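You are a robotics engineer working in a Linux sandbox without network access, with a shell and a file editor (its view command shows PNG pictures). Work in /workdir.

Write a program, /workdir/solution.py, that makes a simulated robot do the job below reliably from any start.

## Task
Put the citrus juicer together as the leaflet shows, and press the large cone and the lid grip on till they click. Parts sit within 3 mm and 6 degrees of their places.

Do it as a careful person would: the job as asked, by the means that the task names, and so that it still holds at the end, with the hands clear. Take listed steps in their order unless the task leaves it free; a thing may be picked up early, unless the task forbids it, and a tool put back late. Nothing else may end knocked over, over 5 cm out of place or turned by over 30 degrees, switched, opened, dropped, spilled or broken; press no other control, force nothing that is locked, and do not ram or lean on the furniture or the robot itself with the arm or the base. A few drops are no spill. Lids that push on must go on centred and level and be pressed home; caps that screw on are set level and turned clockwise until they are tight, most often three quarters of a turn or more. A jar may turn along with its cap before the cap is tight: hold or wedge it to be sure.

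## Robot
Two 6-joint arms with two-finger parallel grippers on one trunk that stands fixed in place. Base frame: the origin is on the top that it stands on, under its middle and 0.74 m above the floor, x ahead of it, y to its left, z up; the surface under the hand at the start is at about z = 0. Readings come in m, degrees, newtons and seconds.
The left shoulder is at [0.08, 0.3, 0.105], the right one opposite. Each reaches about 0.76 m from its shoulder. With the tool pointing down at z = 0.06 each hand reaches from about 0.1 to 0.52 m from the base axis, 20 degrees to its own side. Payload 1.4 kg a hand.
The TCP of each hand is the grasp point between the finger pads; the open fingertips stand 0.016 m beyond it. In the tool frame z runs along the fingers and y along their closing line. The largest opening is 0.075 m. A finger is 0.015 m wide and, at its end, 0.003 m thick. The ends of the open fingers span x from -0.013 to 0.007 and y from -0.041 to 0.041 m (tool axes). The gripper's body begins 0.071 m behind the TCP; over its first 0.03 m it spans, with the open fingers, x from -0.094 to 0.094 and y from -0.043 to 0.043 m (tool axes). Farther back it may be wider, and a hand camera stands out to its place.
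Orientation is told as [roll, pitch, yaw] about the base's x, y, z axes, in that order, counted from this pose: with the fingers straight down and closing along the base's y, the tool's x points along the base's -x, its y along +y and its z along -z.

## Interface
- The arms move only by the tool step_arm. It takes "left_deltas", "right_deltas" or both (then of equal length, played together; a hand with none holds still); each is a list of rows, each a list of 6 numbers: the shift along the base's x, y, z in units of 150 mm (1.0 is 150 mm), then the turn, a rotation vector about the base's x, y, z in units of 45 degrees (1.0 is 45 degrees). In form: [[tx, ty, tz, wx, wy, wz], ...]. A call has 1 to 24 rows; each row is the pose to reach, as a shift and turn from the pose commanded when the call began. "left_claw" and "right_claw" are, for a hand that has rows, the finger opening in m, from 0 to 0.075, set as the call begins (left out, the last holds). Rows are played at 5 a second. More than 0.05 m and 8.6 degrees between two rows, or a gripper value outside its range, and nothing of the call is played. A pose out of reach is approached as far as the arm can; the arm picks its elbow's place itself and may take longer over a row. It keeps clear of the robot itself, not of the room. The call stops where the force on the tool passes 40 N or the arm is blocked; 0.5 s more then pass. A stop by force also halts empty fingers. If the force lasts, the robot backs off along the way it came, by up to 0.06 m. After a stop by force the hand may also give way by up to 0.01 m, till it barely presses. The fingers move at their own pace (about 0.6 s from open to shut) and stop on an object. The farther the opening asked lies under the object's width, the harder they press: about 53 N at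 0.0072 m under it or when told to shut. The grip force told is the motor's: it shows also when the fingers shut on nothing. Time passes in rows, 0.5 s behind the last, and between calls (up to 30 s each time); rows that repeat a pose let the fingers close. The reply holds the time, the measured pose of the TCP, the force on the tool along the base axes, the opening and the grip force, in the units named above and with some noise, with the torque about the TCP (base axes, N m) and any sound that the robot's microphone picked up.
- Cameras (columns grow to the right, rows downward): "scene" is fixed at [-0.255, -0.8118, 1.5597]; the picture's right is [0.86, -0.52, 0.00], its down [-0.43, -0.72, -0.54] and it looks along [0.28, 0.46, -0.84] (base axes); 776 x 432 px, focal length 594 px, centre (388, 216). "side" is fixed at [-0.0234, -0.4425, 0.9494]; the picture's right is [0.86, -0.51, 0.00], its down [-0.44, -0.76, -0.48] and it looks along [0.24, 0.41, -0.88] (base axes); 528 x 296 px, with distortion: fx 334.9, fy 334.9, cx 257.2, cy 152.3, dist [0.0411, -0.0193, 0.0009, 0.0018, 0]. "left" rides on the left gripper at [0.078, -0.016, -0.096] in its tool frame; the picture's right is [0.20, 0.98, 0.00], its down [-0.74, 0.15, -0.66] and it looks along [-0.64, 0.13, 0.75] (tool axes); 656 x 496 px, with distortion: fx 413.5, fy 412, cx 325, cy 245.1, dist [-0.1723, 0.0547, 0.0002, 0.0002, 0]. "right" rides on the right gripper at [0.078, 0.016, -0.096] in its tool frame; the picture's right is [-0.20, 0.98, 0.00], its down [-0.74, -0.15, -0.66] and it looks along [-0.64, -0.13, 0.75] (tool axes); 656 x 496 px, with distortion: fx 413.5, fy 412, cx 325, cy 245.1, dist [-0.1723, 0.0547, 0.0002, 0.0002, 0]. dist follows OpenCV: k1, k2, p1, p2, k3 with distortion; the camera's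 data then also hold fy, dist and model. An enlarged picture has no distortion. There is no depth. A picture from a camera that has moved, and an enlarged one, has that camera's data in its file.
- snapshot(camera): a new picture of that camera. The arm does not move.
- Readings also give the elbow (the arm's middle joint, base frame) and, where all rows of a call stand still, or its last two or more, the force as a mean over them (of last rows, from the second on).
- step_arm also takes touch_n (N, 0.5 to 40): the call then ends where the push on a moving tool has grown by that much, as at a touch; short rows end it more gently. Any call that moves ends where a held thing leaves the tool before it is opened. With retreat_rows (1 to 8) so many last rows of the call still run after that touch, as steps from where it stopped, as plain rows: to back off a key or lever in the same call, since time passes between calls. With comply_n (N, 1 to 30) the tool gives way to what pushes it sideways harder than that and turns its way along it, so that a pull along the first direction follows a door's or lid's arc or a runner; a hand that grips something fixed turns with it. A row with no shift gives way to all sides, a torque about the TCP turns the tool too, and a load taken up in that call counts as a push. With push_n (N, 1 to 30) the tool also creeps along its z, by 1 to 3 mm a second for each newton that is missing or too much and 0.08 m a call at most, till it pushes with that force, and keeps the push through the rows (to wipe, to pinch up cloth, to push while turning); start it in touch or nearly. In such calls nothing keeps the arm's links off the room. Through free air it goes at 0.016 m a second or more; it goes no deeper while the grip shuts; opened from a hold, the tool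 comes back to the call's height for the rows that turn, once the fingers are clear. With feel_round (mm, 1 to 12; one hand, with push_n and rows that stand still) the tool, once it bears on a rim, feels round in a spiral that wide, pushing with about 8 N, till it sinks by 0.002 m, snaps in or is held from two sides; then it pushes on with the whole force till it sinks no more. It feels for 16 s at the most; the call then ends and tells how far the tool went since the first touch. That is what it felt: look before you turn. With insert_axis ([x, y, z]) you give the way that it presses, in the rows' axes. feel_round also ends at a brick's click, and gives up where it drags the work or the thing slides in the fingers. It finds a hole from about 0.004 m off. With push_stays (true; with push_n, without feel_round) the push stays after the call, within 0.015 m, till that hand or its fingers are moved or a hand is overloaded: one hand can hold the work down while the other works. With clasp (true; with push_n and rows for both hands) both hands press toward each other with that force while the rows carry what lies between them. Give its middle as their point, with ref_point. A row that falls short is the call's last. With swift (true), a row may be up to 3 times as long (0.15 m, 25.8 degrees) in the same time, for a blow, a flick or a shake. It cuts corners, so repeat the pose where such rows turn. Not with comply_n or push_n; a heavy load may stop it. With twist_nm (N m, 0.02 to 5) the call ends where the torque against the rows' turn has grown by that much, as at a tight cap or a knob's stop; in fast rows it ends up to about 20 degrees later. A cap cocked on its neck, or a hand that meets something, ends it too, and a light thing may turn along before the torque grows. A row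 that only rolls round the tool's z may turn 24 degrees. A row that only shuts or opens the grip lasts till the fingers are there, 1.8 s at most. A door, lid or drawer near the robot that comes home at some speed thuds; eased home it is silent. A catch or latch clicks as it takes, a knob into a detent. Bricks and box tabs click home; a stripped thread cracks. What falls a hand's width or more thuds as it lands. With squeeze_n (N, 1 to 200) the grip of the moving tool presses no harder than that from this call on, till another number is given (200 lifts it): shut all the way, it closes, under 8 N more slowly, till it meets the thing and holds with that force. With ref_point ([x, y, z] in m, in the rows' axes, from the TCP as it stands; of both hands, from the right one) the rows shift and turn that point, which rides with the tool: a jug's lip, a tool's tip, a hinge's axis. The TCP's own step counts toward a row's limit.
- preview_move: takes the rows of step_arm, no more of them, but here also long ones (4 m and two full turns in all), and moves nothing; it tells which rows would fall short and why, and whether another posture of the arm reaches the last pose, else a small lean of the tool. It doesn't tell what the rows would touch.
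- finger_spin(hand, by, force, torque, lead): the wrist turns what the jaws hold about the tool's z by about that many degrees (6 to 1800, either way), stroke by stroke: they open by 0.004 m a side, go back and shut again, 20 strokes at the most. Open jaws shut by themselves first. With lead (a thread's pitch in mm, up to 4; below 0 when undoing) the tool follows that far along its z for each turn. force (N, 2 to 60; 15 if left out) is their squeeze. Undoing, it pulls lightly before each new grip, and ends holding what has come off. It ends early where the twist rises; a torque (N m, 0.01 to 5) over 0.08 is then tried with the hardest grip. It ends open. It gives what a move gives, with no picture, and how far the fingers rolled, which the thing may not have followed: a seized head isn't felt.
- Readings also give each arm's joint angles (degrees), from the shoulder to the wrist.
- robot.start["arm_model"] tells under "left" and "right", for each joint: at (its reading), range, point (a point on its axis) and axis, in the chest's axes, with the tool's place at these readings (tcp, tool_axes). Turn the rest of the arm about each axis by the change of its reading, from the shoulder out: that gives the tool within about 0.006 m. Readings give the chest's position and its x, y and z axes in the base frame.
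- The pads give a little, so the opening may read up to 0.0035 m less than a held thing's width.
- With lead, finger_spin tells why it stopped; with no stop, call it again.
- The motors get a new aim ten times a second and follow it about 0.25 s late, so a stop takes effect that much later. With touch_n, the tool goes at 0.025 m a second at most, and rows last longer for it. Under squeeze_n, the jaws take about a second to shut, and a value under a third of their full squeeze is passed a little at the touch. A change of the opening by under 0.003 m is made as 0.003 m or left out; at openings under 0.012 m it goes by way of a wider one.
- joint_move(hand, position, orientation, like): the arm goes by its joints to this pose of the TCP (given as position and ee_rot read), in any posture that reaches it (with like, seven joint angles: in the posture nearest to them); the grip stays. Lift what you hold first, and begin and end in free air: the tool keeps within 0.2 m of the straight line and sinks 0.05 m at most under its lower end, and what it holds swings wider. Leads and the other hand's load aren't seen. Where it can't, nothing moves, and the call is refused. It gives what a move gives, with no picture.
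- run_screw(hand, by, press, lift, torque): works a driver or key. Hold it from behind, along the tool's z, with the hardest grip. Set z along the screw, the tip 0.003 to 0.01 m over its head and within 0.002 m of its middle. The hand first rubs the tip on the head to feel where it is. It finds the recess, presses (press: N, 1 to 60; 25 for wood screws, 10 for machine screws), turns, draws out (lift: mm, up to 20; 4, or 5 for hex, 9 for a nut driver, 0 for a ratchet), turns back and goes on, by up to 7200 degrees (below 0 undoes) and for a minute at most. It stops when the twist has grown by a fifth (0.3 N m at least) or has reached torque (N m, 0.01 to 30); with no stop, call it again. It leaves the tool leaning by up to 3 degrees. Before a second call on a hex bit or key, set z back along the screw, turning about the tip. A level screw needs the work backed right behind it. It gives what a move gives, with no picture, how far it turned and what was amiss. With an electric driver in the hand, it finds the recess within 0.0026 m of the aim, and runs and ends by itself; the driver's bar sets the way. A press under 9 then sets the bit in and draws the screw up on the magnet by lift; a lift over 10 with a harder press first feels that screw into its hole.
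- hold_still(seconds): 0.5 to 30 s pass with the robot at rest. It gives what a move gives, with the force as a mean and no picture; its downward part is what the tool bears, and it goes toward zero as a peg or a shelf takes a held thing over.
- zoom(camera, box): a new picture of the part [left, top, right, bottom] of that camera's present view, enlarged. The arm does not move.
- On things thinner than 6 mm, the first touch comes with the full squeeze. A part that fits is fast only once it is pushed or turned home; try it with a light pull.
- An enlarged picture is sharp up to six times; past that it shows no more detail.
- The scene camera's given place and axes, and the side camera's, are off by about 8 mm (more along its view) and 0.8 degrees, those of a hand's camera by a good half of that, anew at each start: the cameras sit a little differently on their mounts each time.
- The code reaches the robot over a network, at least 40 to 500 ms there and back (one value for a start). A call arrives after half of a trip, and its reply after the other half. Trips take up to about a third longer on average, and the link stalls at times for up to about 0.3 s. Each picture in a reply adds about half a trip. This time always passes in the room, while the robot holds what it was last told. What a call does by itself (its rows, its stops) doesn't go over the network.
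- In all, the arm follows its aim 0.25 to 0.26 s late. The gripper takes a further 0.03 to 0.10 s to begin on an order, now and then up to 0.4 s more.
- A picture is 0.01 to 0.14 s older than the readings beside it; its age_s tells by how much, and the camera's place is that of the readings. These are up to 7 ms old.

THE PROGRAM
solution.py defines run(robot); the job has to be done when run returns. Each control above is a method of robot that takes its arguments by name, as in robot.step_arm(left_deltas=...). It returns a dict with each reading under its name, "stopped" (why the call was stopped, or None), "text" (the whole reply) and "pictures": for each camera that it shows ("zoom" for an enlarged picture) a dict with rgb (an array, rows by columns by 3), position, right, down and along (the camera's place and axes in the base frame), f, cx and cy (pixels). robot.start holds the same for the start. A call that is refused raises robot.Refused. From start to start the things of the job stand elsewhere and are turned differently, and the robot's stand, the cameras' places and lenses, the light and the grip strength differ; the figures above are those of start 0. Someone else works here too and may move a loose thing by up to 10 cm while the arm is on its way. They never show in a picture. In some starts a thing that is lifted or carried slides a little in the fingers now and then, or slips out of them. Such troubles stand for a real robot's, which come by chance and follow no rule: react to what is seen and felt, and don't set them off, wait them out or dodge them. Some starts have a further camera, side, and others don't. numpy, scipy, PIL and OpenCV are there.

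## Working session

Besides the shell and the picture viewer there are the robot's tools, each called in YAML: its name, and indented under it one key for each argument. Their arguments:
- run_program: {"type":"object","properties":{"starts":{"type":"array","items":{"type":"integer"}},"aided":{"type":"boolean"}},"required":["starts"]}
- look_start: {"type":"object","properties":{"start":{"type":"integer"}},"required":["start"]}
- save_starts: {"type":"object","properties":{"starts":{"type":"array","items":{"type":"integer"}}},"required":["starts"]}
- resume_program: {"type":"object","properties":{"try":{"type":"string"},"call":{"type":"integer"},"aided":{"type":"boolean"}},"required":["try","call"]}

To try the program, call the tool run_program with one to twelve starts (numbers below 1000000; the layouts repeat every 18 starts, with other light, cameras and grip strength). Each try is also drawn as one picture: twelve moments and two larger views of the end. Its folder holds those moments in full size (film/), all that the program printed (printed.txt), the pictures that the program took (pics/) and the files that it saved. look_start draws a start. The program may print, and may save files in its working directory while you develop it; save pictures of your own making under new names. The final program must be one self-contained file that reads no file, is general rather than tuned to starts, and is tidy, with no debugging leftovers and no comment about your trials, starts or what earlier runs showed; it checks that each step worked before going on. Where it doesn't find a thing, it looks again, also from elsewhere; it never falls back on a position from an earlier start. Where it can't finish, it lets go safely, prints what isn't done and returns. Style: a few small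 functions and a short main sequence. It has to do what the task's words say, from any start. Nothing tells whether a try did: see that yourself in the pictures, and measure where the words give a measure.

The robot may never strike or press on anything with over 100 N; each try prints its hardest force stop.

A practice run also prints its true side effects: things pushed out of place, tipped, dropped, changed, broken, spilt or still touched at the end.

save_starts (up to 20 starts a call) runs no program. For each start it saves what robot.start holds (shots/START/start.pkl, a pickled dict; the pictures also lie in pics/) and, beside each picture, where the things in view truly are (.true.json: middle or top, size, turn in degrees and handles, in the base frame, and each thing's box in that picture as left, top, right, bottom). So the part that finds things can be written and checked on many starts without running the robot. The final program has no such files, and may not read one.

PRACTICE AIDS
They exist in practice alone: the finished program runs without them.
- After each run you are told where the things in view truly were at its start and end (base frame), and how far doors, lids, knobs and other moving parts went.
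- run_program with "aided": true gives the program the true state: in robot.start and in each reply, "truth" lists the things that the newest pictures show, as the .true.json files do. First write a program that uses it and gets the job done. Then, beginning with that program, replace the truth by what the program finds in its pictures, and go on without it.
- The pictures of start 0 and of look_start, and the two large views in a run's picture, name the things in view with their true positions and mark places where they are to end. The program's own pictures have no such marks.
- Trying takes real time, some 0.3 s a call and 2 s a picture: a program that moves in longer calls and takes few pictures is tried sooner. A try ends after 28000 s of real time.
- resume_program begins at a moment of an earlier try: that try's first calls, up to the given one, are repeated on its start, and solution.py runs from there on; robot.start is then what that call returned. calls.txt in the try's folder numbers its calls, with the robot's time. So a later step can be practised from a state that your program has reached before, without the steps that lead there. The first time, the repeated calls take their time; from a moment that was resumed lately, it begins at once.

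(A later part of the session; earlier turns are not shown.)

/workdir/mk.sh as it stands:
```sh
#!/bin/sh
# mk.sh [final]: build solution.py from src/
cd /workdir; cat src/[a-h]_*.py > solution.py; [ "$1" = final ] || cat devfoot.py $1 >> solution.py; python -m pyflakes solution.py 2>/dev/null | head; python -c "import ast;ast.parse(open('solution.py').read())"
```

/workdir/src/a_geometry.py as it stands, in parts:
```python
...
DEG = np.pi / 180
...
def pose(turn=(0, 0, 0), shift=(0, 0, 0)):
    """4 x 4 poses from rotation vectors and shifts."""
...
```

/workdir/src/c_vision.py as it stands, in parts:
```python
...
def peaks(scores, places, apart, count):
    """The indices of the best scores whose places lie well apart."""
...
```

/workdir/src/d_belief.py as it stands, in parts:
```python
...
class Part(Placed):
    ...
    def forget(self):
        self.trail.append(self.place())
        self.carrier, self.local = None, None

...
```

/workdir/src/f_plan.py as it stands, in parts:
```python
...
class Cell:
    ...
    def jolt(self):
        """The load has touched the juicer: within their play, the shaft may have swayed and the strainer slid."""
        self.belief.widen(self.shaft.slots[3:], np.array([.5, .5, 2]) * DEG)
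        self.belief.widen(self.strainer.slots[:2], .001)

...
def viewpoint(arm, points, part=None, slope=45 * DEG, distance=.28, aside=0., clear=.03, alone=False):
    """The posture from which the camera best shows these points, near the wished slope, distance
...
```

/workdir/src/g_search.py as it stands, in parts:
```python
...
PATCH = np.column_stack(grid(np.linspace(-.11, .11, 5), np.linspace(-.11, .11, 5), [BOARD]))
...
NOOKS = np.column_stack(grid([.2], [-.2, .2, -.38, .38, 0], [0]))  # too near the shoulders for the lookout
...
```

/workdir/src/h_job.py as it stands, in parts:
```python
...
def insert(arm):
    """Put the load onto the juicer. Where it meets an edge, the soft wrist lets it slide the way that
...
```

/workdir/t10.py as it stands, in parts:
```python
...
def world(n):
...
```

```bash
cd /workdir && cat src/f_*.py src/g_*.py
```

```text
# ---------------------------------------------------------------- the cell, and planning in it

BOARD = .008
AMPLE = np.array([.04, .025, .02, .02, .015])
PERCHES = np.radians([(0, -15, 80, 80, 90, 0), (0, 2, 72, 62, 90, 0)])


class Cell:
    """The robot and the parts."""

    def __init__(self, robot):
        self.robot, self.belief = robot, Belief()
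        self.arms, self.scene = [Arm(self, 'left'), Arm(self, 'right')], Eye(self, 'scene')
        self.base = Part(self.belief, 'base', BASE)
        self.steps = [Part(self.belief, design.name, design.shape, design) for design in STEPS]
        self.shaft, self.jug, _, self.strainer = self.steps[:4]
        self.socket = Part(self.belief, 'socket', SOCKET, carrier=self.base, local=raised(np.eye(4), .0553))
        self.handle = Part(self.belief, 'handle', HANDLE, carrier=self.jug)
        self.holder = Part(self.belief, 'holder', RACKED_SHAFT)
        self.parts = [self.base, *self.steps, self.socket, self.handle, self.holder]
        self.stack, self.spots, self.front, self.whim = [self.base], [], .48, 0.

    def call(self, control, **arguments):
        try:
            reply = getattr(self.robot, control)(**arguments)
        except self.robot.Refused as refusal:
            raise Setback(str(refusal)) from None
        for arm in self.arms:
            if control != 'zoom':
                arm.read(reply)
            if arm.load and any(sound in reply.get('heard', '') for sound in ('snap', 'click')):
                arm.load.clicked = bool(on_juicer(self, arm.load.place()))
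        return reply

    def lose(self, part):
        """A part has left the fingers. Over the juicer it has most likely fallen to its seat."""
        if on_juicer(self, part.place()):
            part.hand_to(self.base)
            part.put(on_axis(self, part))
            part.unsettle(.007, 8 * DEG)
        else:
            part.forget()

    def jolt(self):
        """The load has touched the juicer: within their play, the shaft may have swayed and the strainer slid."""
        self.belief.widen(self.shaft.slots[3:], np.array([.5, .5, 2]) * DEG)
        self.belief.widen(self.strainer.slots[:2], .001)

    def other(self, arm):
        return self.arms[arm is self.arms[0]]

    def guide(self, part, height):
        """The part on which another is centred when its foot is this high over the base's."""
        name = part.design.host if height > part.design.entry - .012 else part.design.bed
        return next(p for p in self.parts if p.name == name)

    def blockers(self, eye, part, own=True):
        """The arms and parts that may hide a part from a camera."""
        if part and part.shape is OPEN_FINGERS:
            return []
        arms = [solid for arm in self.arms for solid in arm.body()[:3 * own if arm.eye is eye else None]]
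        return arms + [(p.shape, p.place()) for p in [self.base, *self.steps, self.holder]
                       if p.known and p is not part and (part is self.shaft or not p.shape.clear)
                       and not (part is self.socket and p is self.base)]


class Room:
    """The free room for an arm. Parts that it works on may come closer; so may a load's foot."""

    def __init__(self, arm, close=(), absent=(), alone=False):
        cell, self.arm = arm.cell, arm
        known = [p for p in cell.parts if p.known]
        carried = [p for p in known if arm in (p.carrier, getattr(p.carrier, 'carrier', None))]
        self.load = [(p.shape.hull, inv(arm.place()) @ p.place()) for p in carried if p not in absent]
        clouds = [(apply(p.place(), p.shape.skin), .01 * (p in close)) for p in known
                  if p not in carried and p not in absent]
        other = cell.other(arm)
        clouds += [(POST.skin + (arm.shoulder + other.shoulder) / 2 * Y - .03 * X, -.02),
                   (SHOULDER.skin + other.shoulder * [1, 1, 0], -.02)]
        if not alone:
            clouds += [(apply(at, solid.skin), -.015) for solid, at in other.body()]
        self.points = np.vstack([points for points, _ in clouds])
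        self.spare = np.concatenate([np.full(len(points), spare) for points, spare in clouds])
        self.front = max([p.middle()[0] + p.shape.radius for p in known if p not in carried] + [cell.front])

    def behind_front(self, points):
        """How far points stay back from where the leaflet may stand."""
        return (self.front + .03 + .35 * points[:, 2] - points[:, 0]).min()

    def gaps(self, joints, opening, floor=BOARD):
        """How far the arm and its load stay from the parts, the rest of the robot, the arm itself,
        the table and the front. floor: how low the fingers may come."""
        tool, pivots = self.arm.skeleton(joints)
        near, apart = norm(self.points - apply(tool, -.08 * Z), axis=1) < .26, np.ones(len(self.points))
        own = np.vstack([np.linspace(pivots[0] * [1, 1, 0], pivots[0] + .05 * Z, 6), np.linspace(*pivots[1:3], 10)])
        gaps = [(1, 1, self.behind_front(pivots) - .045)]
        for i, (solid, at) in enumerate(self.arm.solids(opening) + self.load):
            corners, back = apply(tool @ at, solid.corners), inv(tool @ at)
            apart[near] = np.minimum(apart[near], solid.gaps(apply(back, self.points[near])))
            gaps.append(((solid.gaps(apply(back, own)) - np.repeat([.046, .038], [6, 10])).min(),
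                         corners[:, 2].min() - (floor if i < 2 else max(floor, BOARD)), self.behind_front(corners)))
        for a, b in zip(pivots[1:], pivots[2:]):
            along = np.clip((self.points - a) @ (b - a) / norm(b - a) ** 2, 0, 1)
            apart = np.minimum(apart, norm(self.points - a - along[:, None] * (b - a), axis=1) - .042)
        return np.r_[[(apart + self.spare)[group].min(initial=1) for group in (self.spare >= 0, self.spare < 0)],
                     np.min(gaps, 0)]


def sweep(arm, start, end):
    """A gentle path in the joints from one posture to another."""
    poses = arm.chain.forward(np.linspace(start, end, 11))[0]
    steps = change(poses[:-1], poses[1:])
    count = int(16 * max(norm(steps[:, :3], axis=1).max() / .04, norm(steps[:, 3:], axis=1).max() / (6 * DEG))) + 3
    return start + np.outer(eased(count), end - start)


def ways(arm, start, goal):
    """Paths between two postures: the direct one, then ones by more and more raised postures."""
    corners = [[start, goal], [np.r_[start[0], goal[1:]], goal], [start, np.r_[goal[0], start[1:]]]]
    routes = [[arm.nodded(joints, angle) for joints in route] for angle in (0, .15, .4) for route in corners]
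    for headings in ([(start[0] + goal[0]) / 2], [start[0]], [goal[0]], [start[0], goal[0]]):
        routes += [[np.r_[heading, perch[1:]] for heading in headings] for perch in PERCHES]
    for route in routes:
        stops = [start, *route, goal]
        yield np.vstack([sweep(arm, a, b) for a, b in zip(stops, stops[1:]) if (a != b).any()] + [goal])


def travel(arm, goal, opening=None):
    """Go to a posture by the first way that leaves ample room, or else by the one that leaves most.
    The farther the tool is from both ends, the more room it should have. The fingers open only at the end."""
    room, ends, width = Room(arm), np.array([arm.joints, goal]), min(arm.opening, opening or WIDEST)
    at_ends = np.array([room.gaps(joints, width) for joints in ends])
    least, best, best_cost = np.minimum(at_ends.min(0), .007) - .002 - .01 * arm.cell.whim, None, np.inf
    for path in ways(arm, *ends):
        tools = arm.chain.forward(np.vstack([ends, path]))[0][:, :3, 3]
        ample = np.minimum((at_ends + .4 * norm(tools[2:, None] - tools[:2], axis=2)[..., None]).min(1), AMPLE)
        lack = ((ample - [room.gaps(joints, width) for joints in path]) / (ample - least)).clip(0)
        cost = (lack ** 4).sum() + .001 * len(path)
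        if lack.max() < 1 and cost < best_cost:
            best, best_cost = path, cost
        if lack.max() < .25:
            break
    if best is None:
        raise Setback('no way is free')
    arm.play(best, opening if width == opening else None)
    if opening and opening > width + .003:
        arm.grip(opening)


def park(arm):
    goal = arm.turned(PERCHES[0], 20 * DEG)
    if norm(arm.joints - goal) > .15:
        travel(arm, goal, None if arm.load else WIDEST)


def viewpoint(arm, points, part=None, slope=45 * DEG, distance=.28, aside=0., clear=.03, alone=False):
    """The posture from which the camera best shows these points, near the wished slope, distance
    and bearing of its look, and how far it falls short of that."""
    target, room, eye = points.mean(0), Room(arm, alone=alone), arm.eye
    sight = unit(eye.local[:3, 2] - .33 * eye.local[:3, 1])
    turn, tilt, length = grid(np.arange(-60, 61, 15) * DEG, np.arange(-20, 66, 10) * DEG,
                              distance * np.array([.65, .8, 1, 1.2, 1.45, 1.75]))
    tools = pointing(arm.bearing(target) + turn, tilt)
    tools[:, :3, 3] = target - (tools[:, :3, :3] @ (eye.local[:3, 3] + np.outer(length, sight))[..., None])[..., 0]
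    joints, leeway = arm.solve(tools)
    cost = abs(np.arcsin(-tools[:, 2, :3] @ sight) - slope) + abs(np.log(length / distance)) + .5 * abs(turn - aside)
    cost += arm.cell.whim * RANDOM.random(len(cost))
    blockers, best, best_cost = arm.cell.blockers(eye, part, own=False), None, np.inf
    floor = .05 if all(p.known for p in arm.cell.steps) else .1
    for i in np.argsort(cost):
        if cost[i] < best_cost and leeway[i] > 5 * DEG and room.gaps(joints[i], WIDEST, floor).min() > clear:
            view = View(tools[i] @ eye.local, .87 * eye.lens['f'], eye.size / 2, eye.size)
            view.blockers = [(solid, tools[i] @ at) for solid, at in arm.solids(WIDEST)[:3]] + blockers
            total = cost[i] + 2 * (1 - view.shows(points).mean())
            if total < best_cost:
                best, best_cost = joints[i], total
    return best_cost, best


def view_from(arm, points, part=None, **wishes):
    """Go where the camera shows these points. Tells whether there is such a place."""
    joints = viewpoint(arm, points, part, **wishes)[1]
    if joints is not None:
        travel(arm, joints, WIDEST)
    return joints is not None


def inspect(cell, points, part=None, **wishes):
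    """Bring the hand camera that can see these points best to them, and return that camera."""
    arm = min(cell.arms, key=lambda arm: viewpoint(arm, points, part, alone=True, **wishes)[0])
    park(cell.other(arm))
    view_from(arm, points, part, **wishes)
    return arm.eye


# ---------------------------------------------------------------- choosing grasps

LEANS = np.arange(-180, 180, 5) * DEG


def span(part):
    """How wide the fingers open to take a part."""
    return min(part.design.pinch[2] + part.design.gape, WIDEST)


def grasps(part):
    """Tool poses in a part's frame, one for each side and lean."""
    radius, height, _ = part.design.pinch
    side, lean = grid([1, -1] if radius else [0], LEANS)
    pads = pose(Z * 30 * DEG * part.shape.keyed, np.outer(side * radius, Y) + height * Z)
    return pads @ pointing(0, lean) @ pose(shift=-PAD * Z)


def lowest(part, at):
    return apply(at, part.shape.skin)[:, 2].min()


def on_juicer(cell, at):
    return norm((at - cell.base.place())[:2, 3]) < .08


def rise(cell, part, at):
    """How far above this pose the part, or the fingers round it, are clear of what is there."""
    own = apply(at, part.shape.skin)[:, 2].max() - apply(at, part.design.pinch[1] * Z)[2] + .025
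    if not on_juicer(cell, at):
        return own
    return max(own, max(apply(p.place(), p.shape.skin)[:, 2].max() for p in cell.stack) + .015 - lowest(part, at))


def ratings(arm, part, at, holds):
    """For each of the holds: how well the arm has the part at this pose and above it (0: not at all,
    1: easily), and the tool's pose at the best spin about the part's axis."""
    cell, there = arm.cell, not arm.load and np.allclose(at, part.place())
    room = Room(arm, [part] + cell.stack * bool(on_juicer(cell, at)), [] if there else [part], alone=True)
    spins = pose(np.outer(np.arange(0, 360, 60 if part.shape.keyed else 15) * DEG, Z))
    tools = at @ spins @ holds[:, None]
    rating, floor = np.zeros(tools.shape[:2]), lowest(part, at) - .01
    enough = np.r_[.012 if there or on_juicer(cell, at) else .025, [.012] * 4]
    tried = tuple(np.nonzero((tools[..., 2, 2] < -.15) & (abs(tools[..., 2, 1]) < .45)))
    if len(tried[0]):
        joints, leeway = arm.solve(raised(tools[tried][:, None], np.array([0, rise(cell, part, at)])))
        ease = np.minimum(leeway.min(1) / (15 * DEG), 1) - .06 * norm(joints[:, 0, 4:] - [np.pi / 2, 0], axis=1) \
            - .1 * joints[:, 0, 1].clip(0) ** 2 - .35 * np.arccos(-tools[tried][:, 2, 2]) ** 2
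        ease *= 1 - cell.whim * RANDOM.random(len(ease))
        for k in np.argsort(-ease):
            hold, spin = tried[0][k], tried[1][k]
            if ease[k] > max(rating[hold].max(), .1):
                free = min((room.gaps(q, span(part), floor) / enough).min() for q in joints[k])
                rating[hold, spin] = ease[k] * np.clip(free, 0, 1)
    return rating.max(1), tools[np.arange(len(tools)), rating.argmax(1)]


def on_axis(cell, part, height=None):
    """The centred pose at which a part's foot is this high over the base's, by default at its seat."""
    height = height or part.design.seat
    guide, base = cell.guide(part, height).place(), cell.base.place()
    at = guide @ pose(shift=Z * (height - (inv(base) @ guide)[2, 3]))
    return changed(at, np.r_[0, 0, 0, turn_between(at[:3, 2], base[:3, 2])])


def stations(arm, part, tilts):
    """Poses in which an arm may lay a part down, at the handiest of the places that have been cleared."""
    taken = np.vstack([p.sample() for p in arm.cell.parts if p.known and part not in (p, p.carrier)])
    free = [spot for spot in arm.cell.spots if norm((taken - spot)[:, :2], axis=1).min() > part.shape.size + .01]
    return [pose(shift=spot + BOARD * Z) @ rest for rest in rests(part.shape, tilts, 30)
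            for spot in sorted(free, key=lambda spot: abs(norm((spot - arm.shoulder)[:2]) - .33))[:1]]


def plan(cell, part):
    """The arm and its tool's pose to take a part, and where to bring it: onto the juicer (None) if one
    grasp serves at both ends, or else to the pose on the table from which it gets there most easily.
    Onto its side a part may be let drop from a tilt of 15 degrees."""
    holds, at = grasps(part), part.place()
    takes, tools = map(np.array, zip(*[ratings(arm, part, at, holds) for arm in cell.arms]))
    takes *= 1 - 1.5 * cell.whim * RANDOM.random((2, 1))
    ends, rated = [None], [[ratings(arm, part, on_axis(cell, part), holds)[0] for arm in cell.arms]]
    if np.minimum(takes, rated[0]).max() < .3:
        ends += [end for arm in cell.arms for end in stations(arm, part, [0, *part.shape.tilts()])]
        rated += [[ratings(arm, part, end, holds)[0] for arm in cell.arms] for end in ends[1:]]
    rated = np.array(rated)
    lying = np.array([end is not None and abs(end[2, 2]) < .9 for end in ends])[:, None, None]
    puts = np.maximum(rated, .8 * lying * np.maximum(np.roll(rated, 3, -1), np.roll(rated, -3, -1)))
    links, worth = np.minimum(rated[:, None], puts).max((2, 3)), np.eye(len(ends))[0]
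    for _ in range(3):
        worth[1:] = .6 * np.minimum(links[1:], worth).max(1)
    rating = np.minimum(np.minimum(takes, puts), worth[:, None, None]) * (1 + .2 * takes * puts)
    end, side, hold = np.unravel_index(rating.argmax(), rating.shape)
    if rating.max() < .03:
        raise Setback(f'there is no way to take the {part.name}')
    return cell.arms[side], tools[side, hold], ends[end]


# ---------------------------------------------------------------- finding the parts

TILE = np.column_stack(grid(np.arange(-.05, .05, .003), np.arange(-.05, .05, .003), [0]))
TABLE = np.column_stack(grid(np.arange(.1, .61, .1), np.arange(-.6, .71, .1), [BOARD / 2]))
PATCH = np.column_stack(grid(np.linspace(-.11, .11, 5), np.linspace(-.11, .11, 5), [BOARD]))
FAR = .6  # the leaflet's drawings look like parts that lie farther ahead than this
LOOKOUT = np.radians([0, -20, 100, 84, 90, 0])
NOOKS = np.column_stack(grid([.2], [-.2, .2, -.38, .38, 0], [0]))  # too near the shoulders for the lookout


def rests(shape, tilts, step):
    """The poses in which a shape lies at these tilts, toward bearings so many degrees apart."""
    return [shape.resting(tilt, bearing) for tilt in tilts
            for bearing in np.arange(0, 360 if .1 < tilt < 3 else 1, step) * DEG]


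def sightings(view, shape, fallen):
    """The poses on the table at which a shape best matches a view, a few for each way in which it may lie."""
    probes = shape.middle(np.eye(4)) + .6 * shape.radius * np.array([X, Y, -X, -Y, 0 * X])
    kinds = [(rests(shape, [tilt], 20), []) for tilt in ([0, 15 * DEG, *shape.tilts()] if fallen else [0])]
    for centre in TABLE[view.frames(TABLE + probes[-1], .05)]:
        places = centre + TILE
        places = places[view.tinted(shape, view.project(places[:, None] + probes)).mean(1) > .4]
        if len(places) and view.shows(shape.sample(pose(shift=places.mean(0)))).mean() > .4:
            for poses, found in kinds:
                for rest in poses:
                    scores = view.matches(shape, pose(shift=places.mean(0)) @ rest, places - places.mean(0))
                    found += [(scores[i], pose(shift=places[i]) @ rest) for i in peaks(scores, places, .012, 2)]
    return [at for _, found in kinds for _, at in sorted(found, key=lambda sighting: -sighting[0])[:4]]


def rivals(cell, part, at):
    """The parts that are thought to be where this part would be."""
    return [p for p in [cell.base, *cell.steps, cell.holder] if p.known and p is not part and p.carrier is None
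            and norm(p.middle() - part.shape.middle(at)) < .6 * (p.shape.radius + part.shape.radius)]


def has_boss(view, at):
    """Whether the picture shows the base's dark boss on its light top."""
    boss, top = (view.sample(view.project(apply(at, Shape.ring(r, z, 12, 0)[None, :, :3])))
                 for r, z in ((.009, .075), (.04, .0553)))
    return np.median(boss) < .6 * np.median(top)


def detect(eye, views, part, fallen, hints=()):
    """Seek a part on the table, and take the best fit that has its colour and no better explanation."""
    cell, shape, fits = eye.cell, part.shape, []
    for view in views:
        eye.aim(view, part)
        for guess in [*hints, *sightings(view, shape, fallen or bool(shape.tint))]:
            found = fit(view, shape, guess, view.along(shape, guess, .006, .025))
            overlap, upright = view.overlap(shape, found.at), 1 + .1 * np.digitize(found.at[2, 2], (.9, .99))
            expected = any(norm(shape.middle(found.at) - shape.middle(hint)) < .01 for hint in hints[:1])
            least = shape.sure + (-.04 if shape.tint and overlap > .7 else 0 if expected else .08)
            if (found.score > least and overlap > .4 and view.shows(shape.sample(found.at)).mean() > .6
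                    and (fallen or expected or shape.middle(found.at)[0] < FAR)
                    and all(p.trust < found.score for p in rivals(cell, part, found.at))
                    and (shape is not BASE or has_boss(view, found.at))):
                fits.append(((found.score * overlap) ** 3 * found.edges * upright, found))
    if fits:
        found = max(fits, key=lambda rated: rated[0])[1]
        for rival in rivals(cell, part, found.at):
            rival.forget()
        part.local, part.trust = found.at, found.score
        part.unsettle(.1, .3, keep=0)
        eye.absorb(part, found)
        part.lies_at(*(0, .0005, .2 * DEG) if part is cell.base else (BOARD / 2, .004))


def scan(eye, wanted=(), fallen=False):
    """Look over the table. Measure the parts that are known, and seek the wanted ones that are not."""
    cell = eye.cell
    strips = [np.column_stack(grid([.1, .58], [y - .2, y + .2], [0, .05])) for y in (-.38, -.1, .18, .46)]
    views = [eye.picture(points) for points in ([None] if eye.carrier else strips)]
    for view, part in itertools.product(views, [cell.base, *cell.steps, cell.holder]):
        if eye.carrier and part.known and part.carrier is None and part.shape is not HOLDER:
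            eye.aim(view, part)
            if view.shows(part.sample()).mean() > .8:
                eye.measure(view, part)
    for part in sorted(wanted, key=lambda p: -p.shape.sure):
        if not part.known:
            detect(eye, views, part, fallen)


def overlooks(cell, places):
    """A hand camera, brought over each of these places on the table in turn."""
    for place in places:
        with contextlib.suppress(Setback):
            yield inspect(cell, PATCH + place, slope=65 * DEG, distance=.35)


def lookouts(cell, wanted):
    """The cameras one after another, each brought to a place from which it looks over the table:
    first over the last places where the missing parts were, then over all of it."""
    yield from (arm.eye for arm in cell.arms)
    for part in wanted:
        if part.trail and not part.known:
            places = np.array(part.trail)[:, :3, 3] * [1, 1, 0]
            yield from overlooks(cell, places[peaks(np.arange(len(places)) + 1, places, .1, 3)])
    for arm in cell.arms:
        park(arm)
    yield cell.scene
    for heading, arm in itertools.product((-55, -20, 30, 0), cell.arms[::-1]):
        with contextlib.suppress(Setback):
            park(cell.other(arm))
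            travel(arm, arm.turned(LOOKOUT, heading * DEG))
        yield from (arm.eye, cell.scene)
    yield from overlooks(cell, NOOKS)


def seek(cell, wanted):
    """Look for parts from one place after another till they are found."""
    for fallen in (False, True):
        eyes = lookouts(cell, wanted)
        while not all(part.known for part in wanted) and (eye := next(eyes, None)):
            scan(eye, wanted, fallen)
    for part in wanted:
        if not part.known:
            raise Setback(f'the {part.name} is nowhere to be seen')


def examine(cell, part):
    """Look closely at a part on the table, and find out anew how it lies and how it is turned."""
    eye = inspect(cell, part.sample(), part, distance=.2 + 1.5 * part.shape.size)
    if part is cell.shaft:
        eye.find_turn(part, 60 * DEG)
        return
    view = eye.picture(eye.surround(part, .015))
    eye.aim(view, part)
    hints = [part.place(), *likely_shifts(view, part.shape, part.place(), .03, np.array([X, Y]))]
    part.forget()
    detect(eye, [view], part, part.trail[-1][2, 2] < .9, hints)
    if not part.known:
        scan(eye, [part])
        raise Setback(f'the {part.name} is not where it was')
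    if part is cell.jug:
        cell.handle.local = np.eye(4)
        eye.find_turn(cell.handle, 360 * DEG)


def marker(cell):
    """The part of the juicer that shows best where it stands."""
    return max(cell.stack, key=lambda part: part.shape.radius * (not part.shape.clear))


def has_moved(arm):
    """Measure where the juicer stands, if need be from a better place. Tells whether it has been moved."""
    cell, eye, post, before = arm.cell, arm.eye, arm.joints, arm.cell.base.middle()
    marks = [part for part in cell.stack[::-1] if part.shape.radius >= BASE.radius and part is not cell.jug]
    if not any(eye.look(mark, reach=.02) for mark in marks[:2]):
        view_from(arm, np.vstack([mark.sample() for mark in marks]), cell.base, slope=30 * DEG, distance=.35)
        if not any(eye.finds(mark) for mark in marks[::-1]):
            raise Setback('the juicer is not where it was')
    if norm(cell.base.middle() - before) < .02:
        if norm(arm.joints - post) > .05:
            travel(arm, post)
        return False
    if cell.jug in cell.stack:
        eye.find_turn(cell.handle, 360 * DEG)
    elif cell.shaft not in cell.stack:
        eye.find_turn(cell.socket, 60 * DEG)
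    return True


def wake(cell):
    """Raise the hands, and learn from the fingers in the pictures how the cameras sit."""
    for arm in cell.arms:
        arm.glide(pose(shift=arm.place()[:3, 3] * [1, 1, 0] + .2 * Z) @ pointing(0, 22 * DEG), .02)
        arm.eye.look(arm.fingers)
    for arm in cell.arms:
        park(arm)
        arm.eye.look(arm.fingers)


def survey(cell):
    """Find the parts, and learn by looks at the base from several places how the arms are off."""
    wanted = [cell.base, cell.holder, *cell.steps[1:]]
    scan(cell.scene, wanted)
    seek(cell, [cell.base])
    for arm in cell.arms[::-1]:
        park(cell.other(arm))
        for aside in (-30 * DEG, 30 * DEG):
            view_from(arm, cell.base.sample(), cell.base, slope=45 * DEG + aside / 3, aside=aside)
            if not arm.eye.finds(cell.base):
                cell.base.forget()
                raise Setback('the base is not where it was')
            scan(arm.eye, wanted)
        arm.eye.find_turn(cell.socket, 60 * DEG)
    cell.base.trust = 1.
    with contextlib.suppress(Setback):
        seek(cell, wanted)
    seek(cell, [cell.holder, cell.jug])
    cell.shaft.local, cell.holder.shape = cell.holder.place(), HOLDER
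    cell.shaft.unsettle(.005, 3 * DEG)
    examine(cell, cell.jug)
```

```bash
cd /workdir && cat src/h_*.py && grep -n "def peaks" -A14 src/*.py && grep -n "trail" src/*.py
```

```text
# ---------------------------------------------------------------- taking and laying down

def follow(arm, part):
    """Look at a part on the way to it, and make sure that it is still there."""
    before = part.middle()
    if not arm.eye.look(part, reach=.03):
        part.forget()
        raise Setback(f'the {part.name} is not where it was')
    if norm(part.middle() - before) > .02:
        raise Setback(f'the {part.name} has been moved')


def pick(arm, part, tool):
    """Take a part with the tool at this pose, and lift it."""
    cell, high = arm.cell, rise(arm.cell, part, part.place())
    tips = min(apply(tool @ at, finger.corners)[:, 2].min() for finger, at in arm.solids(span(part))[:2])
    grasp = inv(part.place()) @ raised(tool, max(lowest(part, part.place()) + .001 - tips, 0))
    park(cell.other(arm))
    travel(arm, arm.solve(raised(tool, high))[0], span(part))
    follow(arm, part)
    arm.settle(raised(part.place() @ grasp, high - .012), .003)
    follow(arm, part)
    arm.glide(raised(part.place() @ grasp, .005))
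    arm.eye.look(part)
    if arm.settle(part.place() @ grasp, .001) > .005:
        arm.lift(high, free=False)
        raise Setback(f'something keeps the fingers from the {part.name}')
    arm.grip(0)
    if abs(arm.opening + .001 - part.design.pinch[2]) > .004:
        raise Setback(f'the fingers missed the {part.name}')
    if lowest(part, part.place()) < .02:
        cell.spots.append(part.middle() * [1, 1, 0])
        cell.front = max(cell.front, part.middle()[0] + part.shape.radius)
    part.hand_to(arm)
    arm.load = part
    part.unsettle(.002, 2 * DEG)
    arm.lift(high)
    arm.eye.look(part, reach=.01)


def holding(arm, at, turn=0., keyed=False):
    """The tool pose that has the load's foot and axis as in this pose. About that axis the load is turned
    from how it is now: by an angle, or till its hexagon is keyed to the pose's."""
    now = arm.load.place()
    now = changed(now, np.r_[(at - now)[:3, 3], turn_between(now[:3, 2], at[:3, 2])])
    if keyed:
        turn = (change(now, at)[3:] @ at[:3, 2] + 30 * DEG) % (60 * DEG) - 30 * DEG
    return now @ pose(Z * turn) @ inv(arm.load.local)


def carry(arm, at, least=0.):
    """Bring the load over a pose. Tells whether the arm, as it holds it, can put it there."""
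    (rating,), (tool,) = ratings(arm, arm.load, at, inv(arm.load.local)[None])
    if rating > least:
        travel(arm, arm.solve(raised(tool, rise(arm.cell, arm.load, at)))[0])
    return rating > least


def release(arm, carrier):
    """Let go of the load, and draw the hand up."""
    part = arm.load
    arm.relax()
    part.hand_to(carrier)
    arm.load = None
    arm.grip(span(part))
    part.unsettle(.002, 2 * DEG)
    arm.lift(rise(arm.cell, part, part.place()))


def lay_down(arm, wished=None):
    """Put the load on the table: near the wished pose, or without one upright if that can be done."""
    part = arm.load
    if wished is None:
        places = stations(arm, part, [0, 20 * DEG, *part.shape.tilts(), 45 * DEG, 135 * DEG])
    else:
        hinge = unit(np.cross(Z, wished[:3, 2]))
        places = [changed(changed(wished, np.r_[0, 0, 0, hinge * tip * DEG]), np.r_[0, 0, 0, Z * turn * DEG])
                  for turn, tip in itertools.product((0, 8, -8, 16, -16), (0, 15, -15))]
    for least, at in itertools.product((.15, 0), places):
        at = raised(at, BOARD - lowest(part, at))
        if carry(arm, at, least):
            arm.eye.look(part, reach=.01)
            arm.settle(holding(arm, raised(at, .006)), .003)
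            arm.glide(holding(arm, raised(at, -.003)), .003, free=False)
            return release(arm, None)
    raise Setback(f'there is no place to put the {part.name} down')


# ---------------------------------------------------------------- putting a part on

def level(cell, part):
    """How high a part's foot is over the base's."""
    return (inv(cell.base.place()) @ part.place())[2, 3]


def misfit(cell, part):
    """How far a part's rim is above its place, or half of how far it is off its axis."""
    at = inv(on_axis(cell, part)) @ part.place()
    return max(norm(at[:2, 3]) / 2, at[2, 3] + part.shape.radius * angle_between(at[:3, 2], Z))


def watch(cell, part):
    """Measure a part and its guide with both cameras. Tells whether one of them shows the part."""
    guides = dict.fromkeys([cell.stack[-1], cell.guide(part, level(cell, part))])
    return any([arm.eye.look(*guides, part, reach=.005) for arm in cell.arms])


def seated(cell, part):
    """Whether a part that stands free on the juicer is home."""
    shown = watch(cell, part)
    return part.clicked if part.design.click else shown and misfit(cell, part) < .005


def line_up(arm, height, lead):
    """Hold the load a little above a height, where a nod of the shoulder brings it to its axis, shifted by lead."""
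    for gap, within in ((.006, .001), (.005, .0005)):
        arm.load.unsettle(.001, DEG)
        watch(arm.cell, arm.load)
        goal = pose(shift=lead) @ holding(arm, on_axis(arm.cell, arm.load, height), keyed=arm.load.shape.keyed)
        _, axes, points = arm.posture(arm.joints)
        nod = axes[1] * gap / np.cross(axes[1], goal[:3, 3] - points[1])[2]
        arm.settle(changed(goal, np.r_[0, 0, 0, nod], points[1]), within, arm.load.local[:3, 3])


def sink(arm, lead, turn):
    """Lower the load along its axis as far as it goes easily, turning it first. Tells whether it is well in."""
    cell, part, before, drift = arm.cell, arm.load, np.inf, np.zeros(3)
    while part.design.seat + .001 < level(cell, part) < before - .004:
        before = level(cell, part)
        at = pose(shift=lead) @ on_axis(cell, part, max(before - .014, part.design.seat - .003))
        goal = pose(shift=-drift) @ holding(arm, at, turn)
        joints, leeway = arm.solve(goal, near=True)
        if turn and (leeway < 2 * DEG or Room(arm, cell.stack, [part]).gaps(joints, arm.opening).min() < .005):
            return False
        arm.glide(goal, .004, free=False)
        turn, drift = 0., .7 * drift + .4 * (part.place() - at)[:3, 3] * [1, 1, 0]
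    return level(cell, part) < part.design.seat + .01


def lower(arm, height, lead):
    """Lower the load through a height. A hexagon that does not go in is turned to and fro till it does."""
    part = arm.load
    arm.nudge(part.place()[:3, 3], Z * (height - .005 - level(arm.cell, part)), *NOD)
    for turn in [0] + part.design.hexagon * ([10] * 4 + [-10] * 8):
        if sink(arm, lead, turn * DEG):
            break


def press(arm):
    """Press the load down, harder and harder, till it clicks."""
    part, tool = arm.load, arm.place()
    for force in range(10, 49, 4):
        with contextlib.suppress(Setback):
            arm.bear_down(raised(tool, arm.place()[2, 3] - tool[2, 3]), force)
        if not arm.load:
            raise Setback(f'the {part.name} slipped out')
        if part.clicked:
            break
    arm.relax()


def centre(arm):
    """Bring the load, within its play, onto the base's axis."""
    cell, part = arm.cell, arm.load
    marks = list(dict.fromkeys([marker(cell), part]))
    cell.jolt()
    for gain in (1, 1.5, 2, 2, 1.5, 1):
        for viewer in cell.arms:
            viewer.eye.look(*marks)
        foot = part.place()[:3, 3]
        shift = apply(cell.base.place(), Z * level(cell, part)) - foot
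        if not .0008 < norm(shift) < .006:
            break
        arm.nudge(foot, unit(shift) * min(gain * norm(shift), .004), *FLEX)
        part.unsettle(.0005, .3 * DEG)


def hover(arm):
    """Hold the load over the juicer, with the other arm's camera on both, and see that its host is in order."""
    cell, part, watcher = arm.cell, arm.load, arm.cell.other(arm)
    host = cell.guide(part, part.design.entry)
    for _ in range(3):
        if not carry(arm, on_axis(cell, part)):
            raise Setback(f'the {part.name} has turned in the fingers')
        view_from(watcher, np.vstack([part.sample(), host.sample()]), part, slope=25 * DEG, distance=.3)
        if not has_moved(watcher):
            break
    if host in cell.stack and host is not cell.shaft:
        host.unsettle(.002, 2 * DEG)
    part.unsettle(.004, 5 * DEG)
    watch(cell, part)
    if host is cell.stack[-1] and misfit(cell, host) > .007:
        cell.stack.pop()
        raise Setback(f'the {host.name} has left its seat')


def insert(arm):
    """Put the load onto the juicer. Where it meets an edge, the soft wrist lets it slide the way that
    the fingers lean, so it is aimed a little short of the middle."""
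    cell, part, design = arm.cell, arm.load, arm.load.design
    hover(arm)
    height = design.entry
    for short in (.001, .003, .001, .004):
        lead = -short * arm.place()[:3, 2] * [1, 1, 0]
        line_up(arm, height, lead)
        lower(arm, height, lead)
        part.unsettle(.001, DEG)
        cell.jolt()
        watch(cell, part)
        if design.click and not part.clicked and level(cell, part) < design.seat + .008:
            press(arm)
        if part.clicked if design.click else misfit(cell, part) < .004:
            centre(arm)
            break
        height = np.clip(level(cell, part), design.seat + .007, design.entry)
    else:
        if level(cell, part) > design.seat + .01:
            arm.lift(rise(cell, part, part.place()), free=False)
            raise Setback(f'the {part.name} does not go on')
    release(arm, cell.base)
    if not seated(cell, part):
        raise Setback(f'the {part.name} does not sit right')
    cell.stack.append(part)


# ---------------------------------------------------------------- the job

TRIES = 10


def advance(cell):
    """Bring the next part to its place, or to a pose on the table from which it gets there."""
    part = cell.steps[len(cell.stack) - 1]
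    if part.carrier is cell.base:
        inspect(cell, part.sample(), part, slope=30 * DEG)
        if seated(cell, part):
            return cell.stack.append(part)
    seek(cell, [part])
    if part.carrier is None:
        examine(cell, part)
    arm, tool, station = plan(cell, part)
    pick(arm, part, tool)
    return insert(arm) if station is None else lay_down(arm, station)


def recover(cell):
    """Free the hands after a setback."""
    for arm in cell.arms:
        with contextlib.suppress(Setback):
            if arm.load and arm.load.clicked:
                release(arm, cell.base)
            elif arm.load:
                lay_down(arm)
            elif arm.squeezes:
                arm.grip(arm.opening + .02)
                arm.lift(.03, free=False)


def review(cell):
    """See that the parts that were clicked on are still in their places."""
    for part in cell.steps:
        eyes = (inspect(cell, part.sample(), part, slope=slope * DEG) for slope in (25, 45))
        if part.clicked and not any(eye.look(part, reach=.015) for eye in eyes):
            cell.stack.remove(part)
            raise Setback(f'the {part.name} has left its place')


def persist(cell, step, done):
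    """Repeat a step till it is done. After each setback there is more whim in its choices."""
    cell.whim = 0.
    for _ in range(TRIES):
        try:
            step(cell)
        except Setback as setback:
            print(f'{setback}; trying again')
            cell.whim = min(cell.whim + .1, .4)
            recover(cell)
        if done():
            return
    raise Setback('giving up')


def run(robot):
    cell = Cell(robot)
    with contextlib.suppress(Setback):
        wake(cell)
    try:
        persist(cell, survey, lambda: cell.shaft.known and cell.handle.known)
        for part in cell.steps:
            persist(cell, advance, lambda: part in cell.stack)
        review(cell)
    except Setback as setback:
        print(f'{setback}. Not in place:', ', '.join(part.name for part in cell.steps if part not in cell.stack))
        recover(cell)
    for arm in cell.arms:
        with contextlib.suppress(Setback):
            park(arm)
src/c_vision.py:156:def peaks(scores, places, apart, count):
src/c_vision.py-157-    """The indices of the best scores whose places lie well apart."""
src/c_vision.py-158-    scores, found = scores.copy(), []
src/c_vision.py-159-    while len(found) < count and scores.max() > 0:
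src/c_vision.py-160-        found.append(scores.argmax())
src/c_vision.py-161-        scores[norm(places - places[found[-1]], axis=1) < apart] = 0
src/c_vision.py-162-    return found
src/c_vision.py-163-
src/c_vision.py-164-
src/c_vision.py-165-def likely_shifts(view, shape, guess, reach, plane):
src/c_vision.py-166-    """Three poses, shifted along two axes by up to reach, at which the shape's edges match best."""
src/c_vision.py-167-    steps = np.arange(-reach, reach, 1.2 * shape.grain)
src/c_vision.py-168-    shifts = np.column_stack(grid(steps, steps)) @ plane
src/c_vision.py-169-    return [pose(shift=shifts[i]) @ guess for i in peaks(view.matches(shape, guess, shifts), shifts, .008, 3)]
src/c_vision.py-170-
src/d_belief.py:60:        self.trust, self.clicked, self.trail = 0., False, []
src/d_belief.py:73:        self.trail.append(self.place())
src/g_search.py:97:        if part.trail and not part.known:
src/g_search.py:98:            places = np.array(part.trail)[:, :3, 3] * [1, 1, 0]
src/g_search.py:132:    detect(eye, [view], part, part.trail[-1][2, 2] < .9, hints)
```

```bash
cd /workdir && cat > /tmp/chk.py <<'E'
import sys; sys.path.insert(0,'/workdir'); 
import os; os.chdir('/workdir')
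from t10 import *
cell=world(0)
cell.jolt()
p=cell.steps[3]
p.forget(); print(len(p.trail), p.known)
p.local=pose(shift=np.array([.3,.1,0])); p.forget()
p.local=pose(shift=np.array([.3,-.2,0])); p.forget()
p.local=pose(shift=np.array([.31,-.2,0])); p.forget()
places = np.array(p.trail)[:, :3, 3] * [1, 1, 0]
print(places, peaks(np.arange(len(places)) + 1, places, .1, 3))
for place in NOOKS:
    r=[viewpoint(arm, PATCH+place, None, alone=True, slope=65*DEG, distance=.35) for arm in cell.arms]
    print(place,[round(float(x[0]),2) for x in r])
E
python /tmp/chk.py
```

```text
1 False
[[ 0.3  -0.35  0.  ]
 [ 0.3   0.1   0.  ]
 [ 0.3  -0.2   0.  ]
 [ 0.31 -0.2   0.  ]] [np.int64(3), np.int64(1), np.int64(0)]
[ 0.2 -0.2  0. ] [0.63, inf]
[0.2 0.2 0. ] [inf, 0.63]
[ 0.2  -0.38  0.  ] [0.97, inf]
[0.2  0.38 0.  ] [inf, 0.79]
[0.2 0.  0. ] [0.55, 0.55]
```

```bash
cd /workdir && ./mk.sh final && cp solution.py final_038.py && cp -r src src_old12
```

```text
(no output)
```

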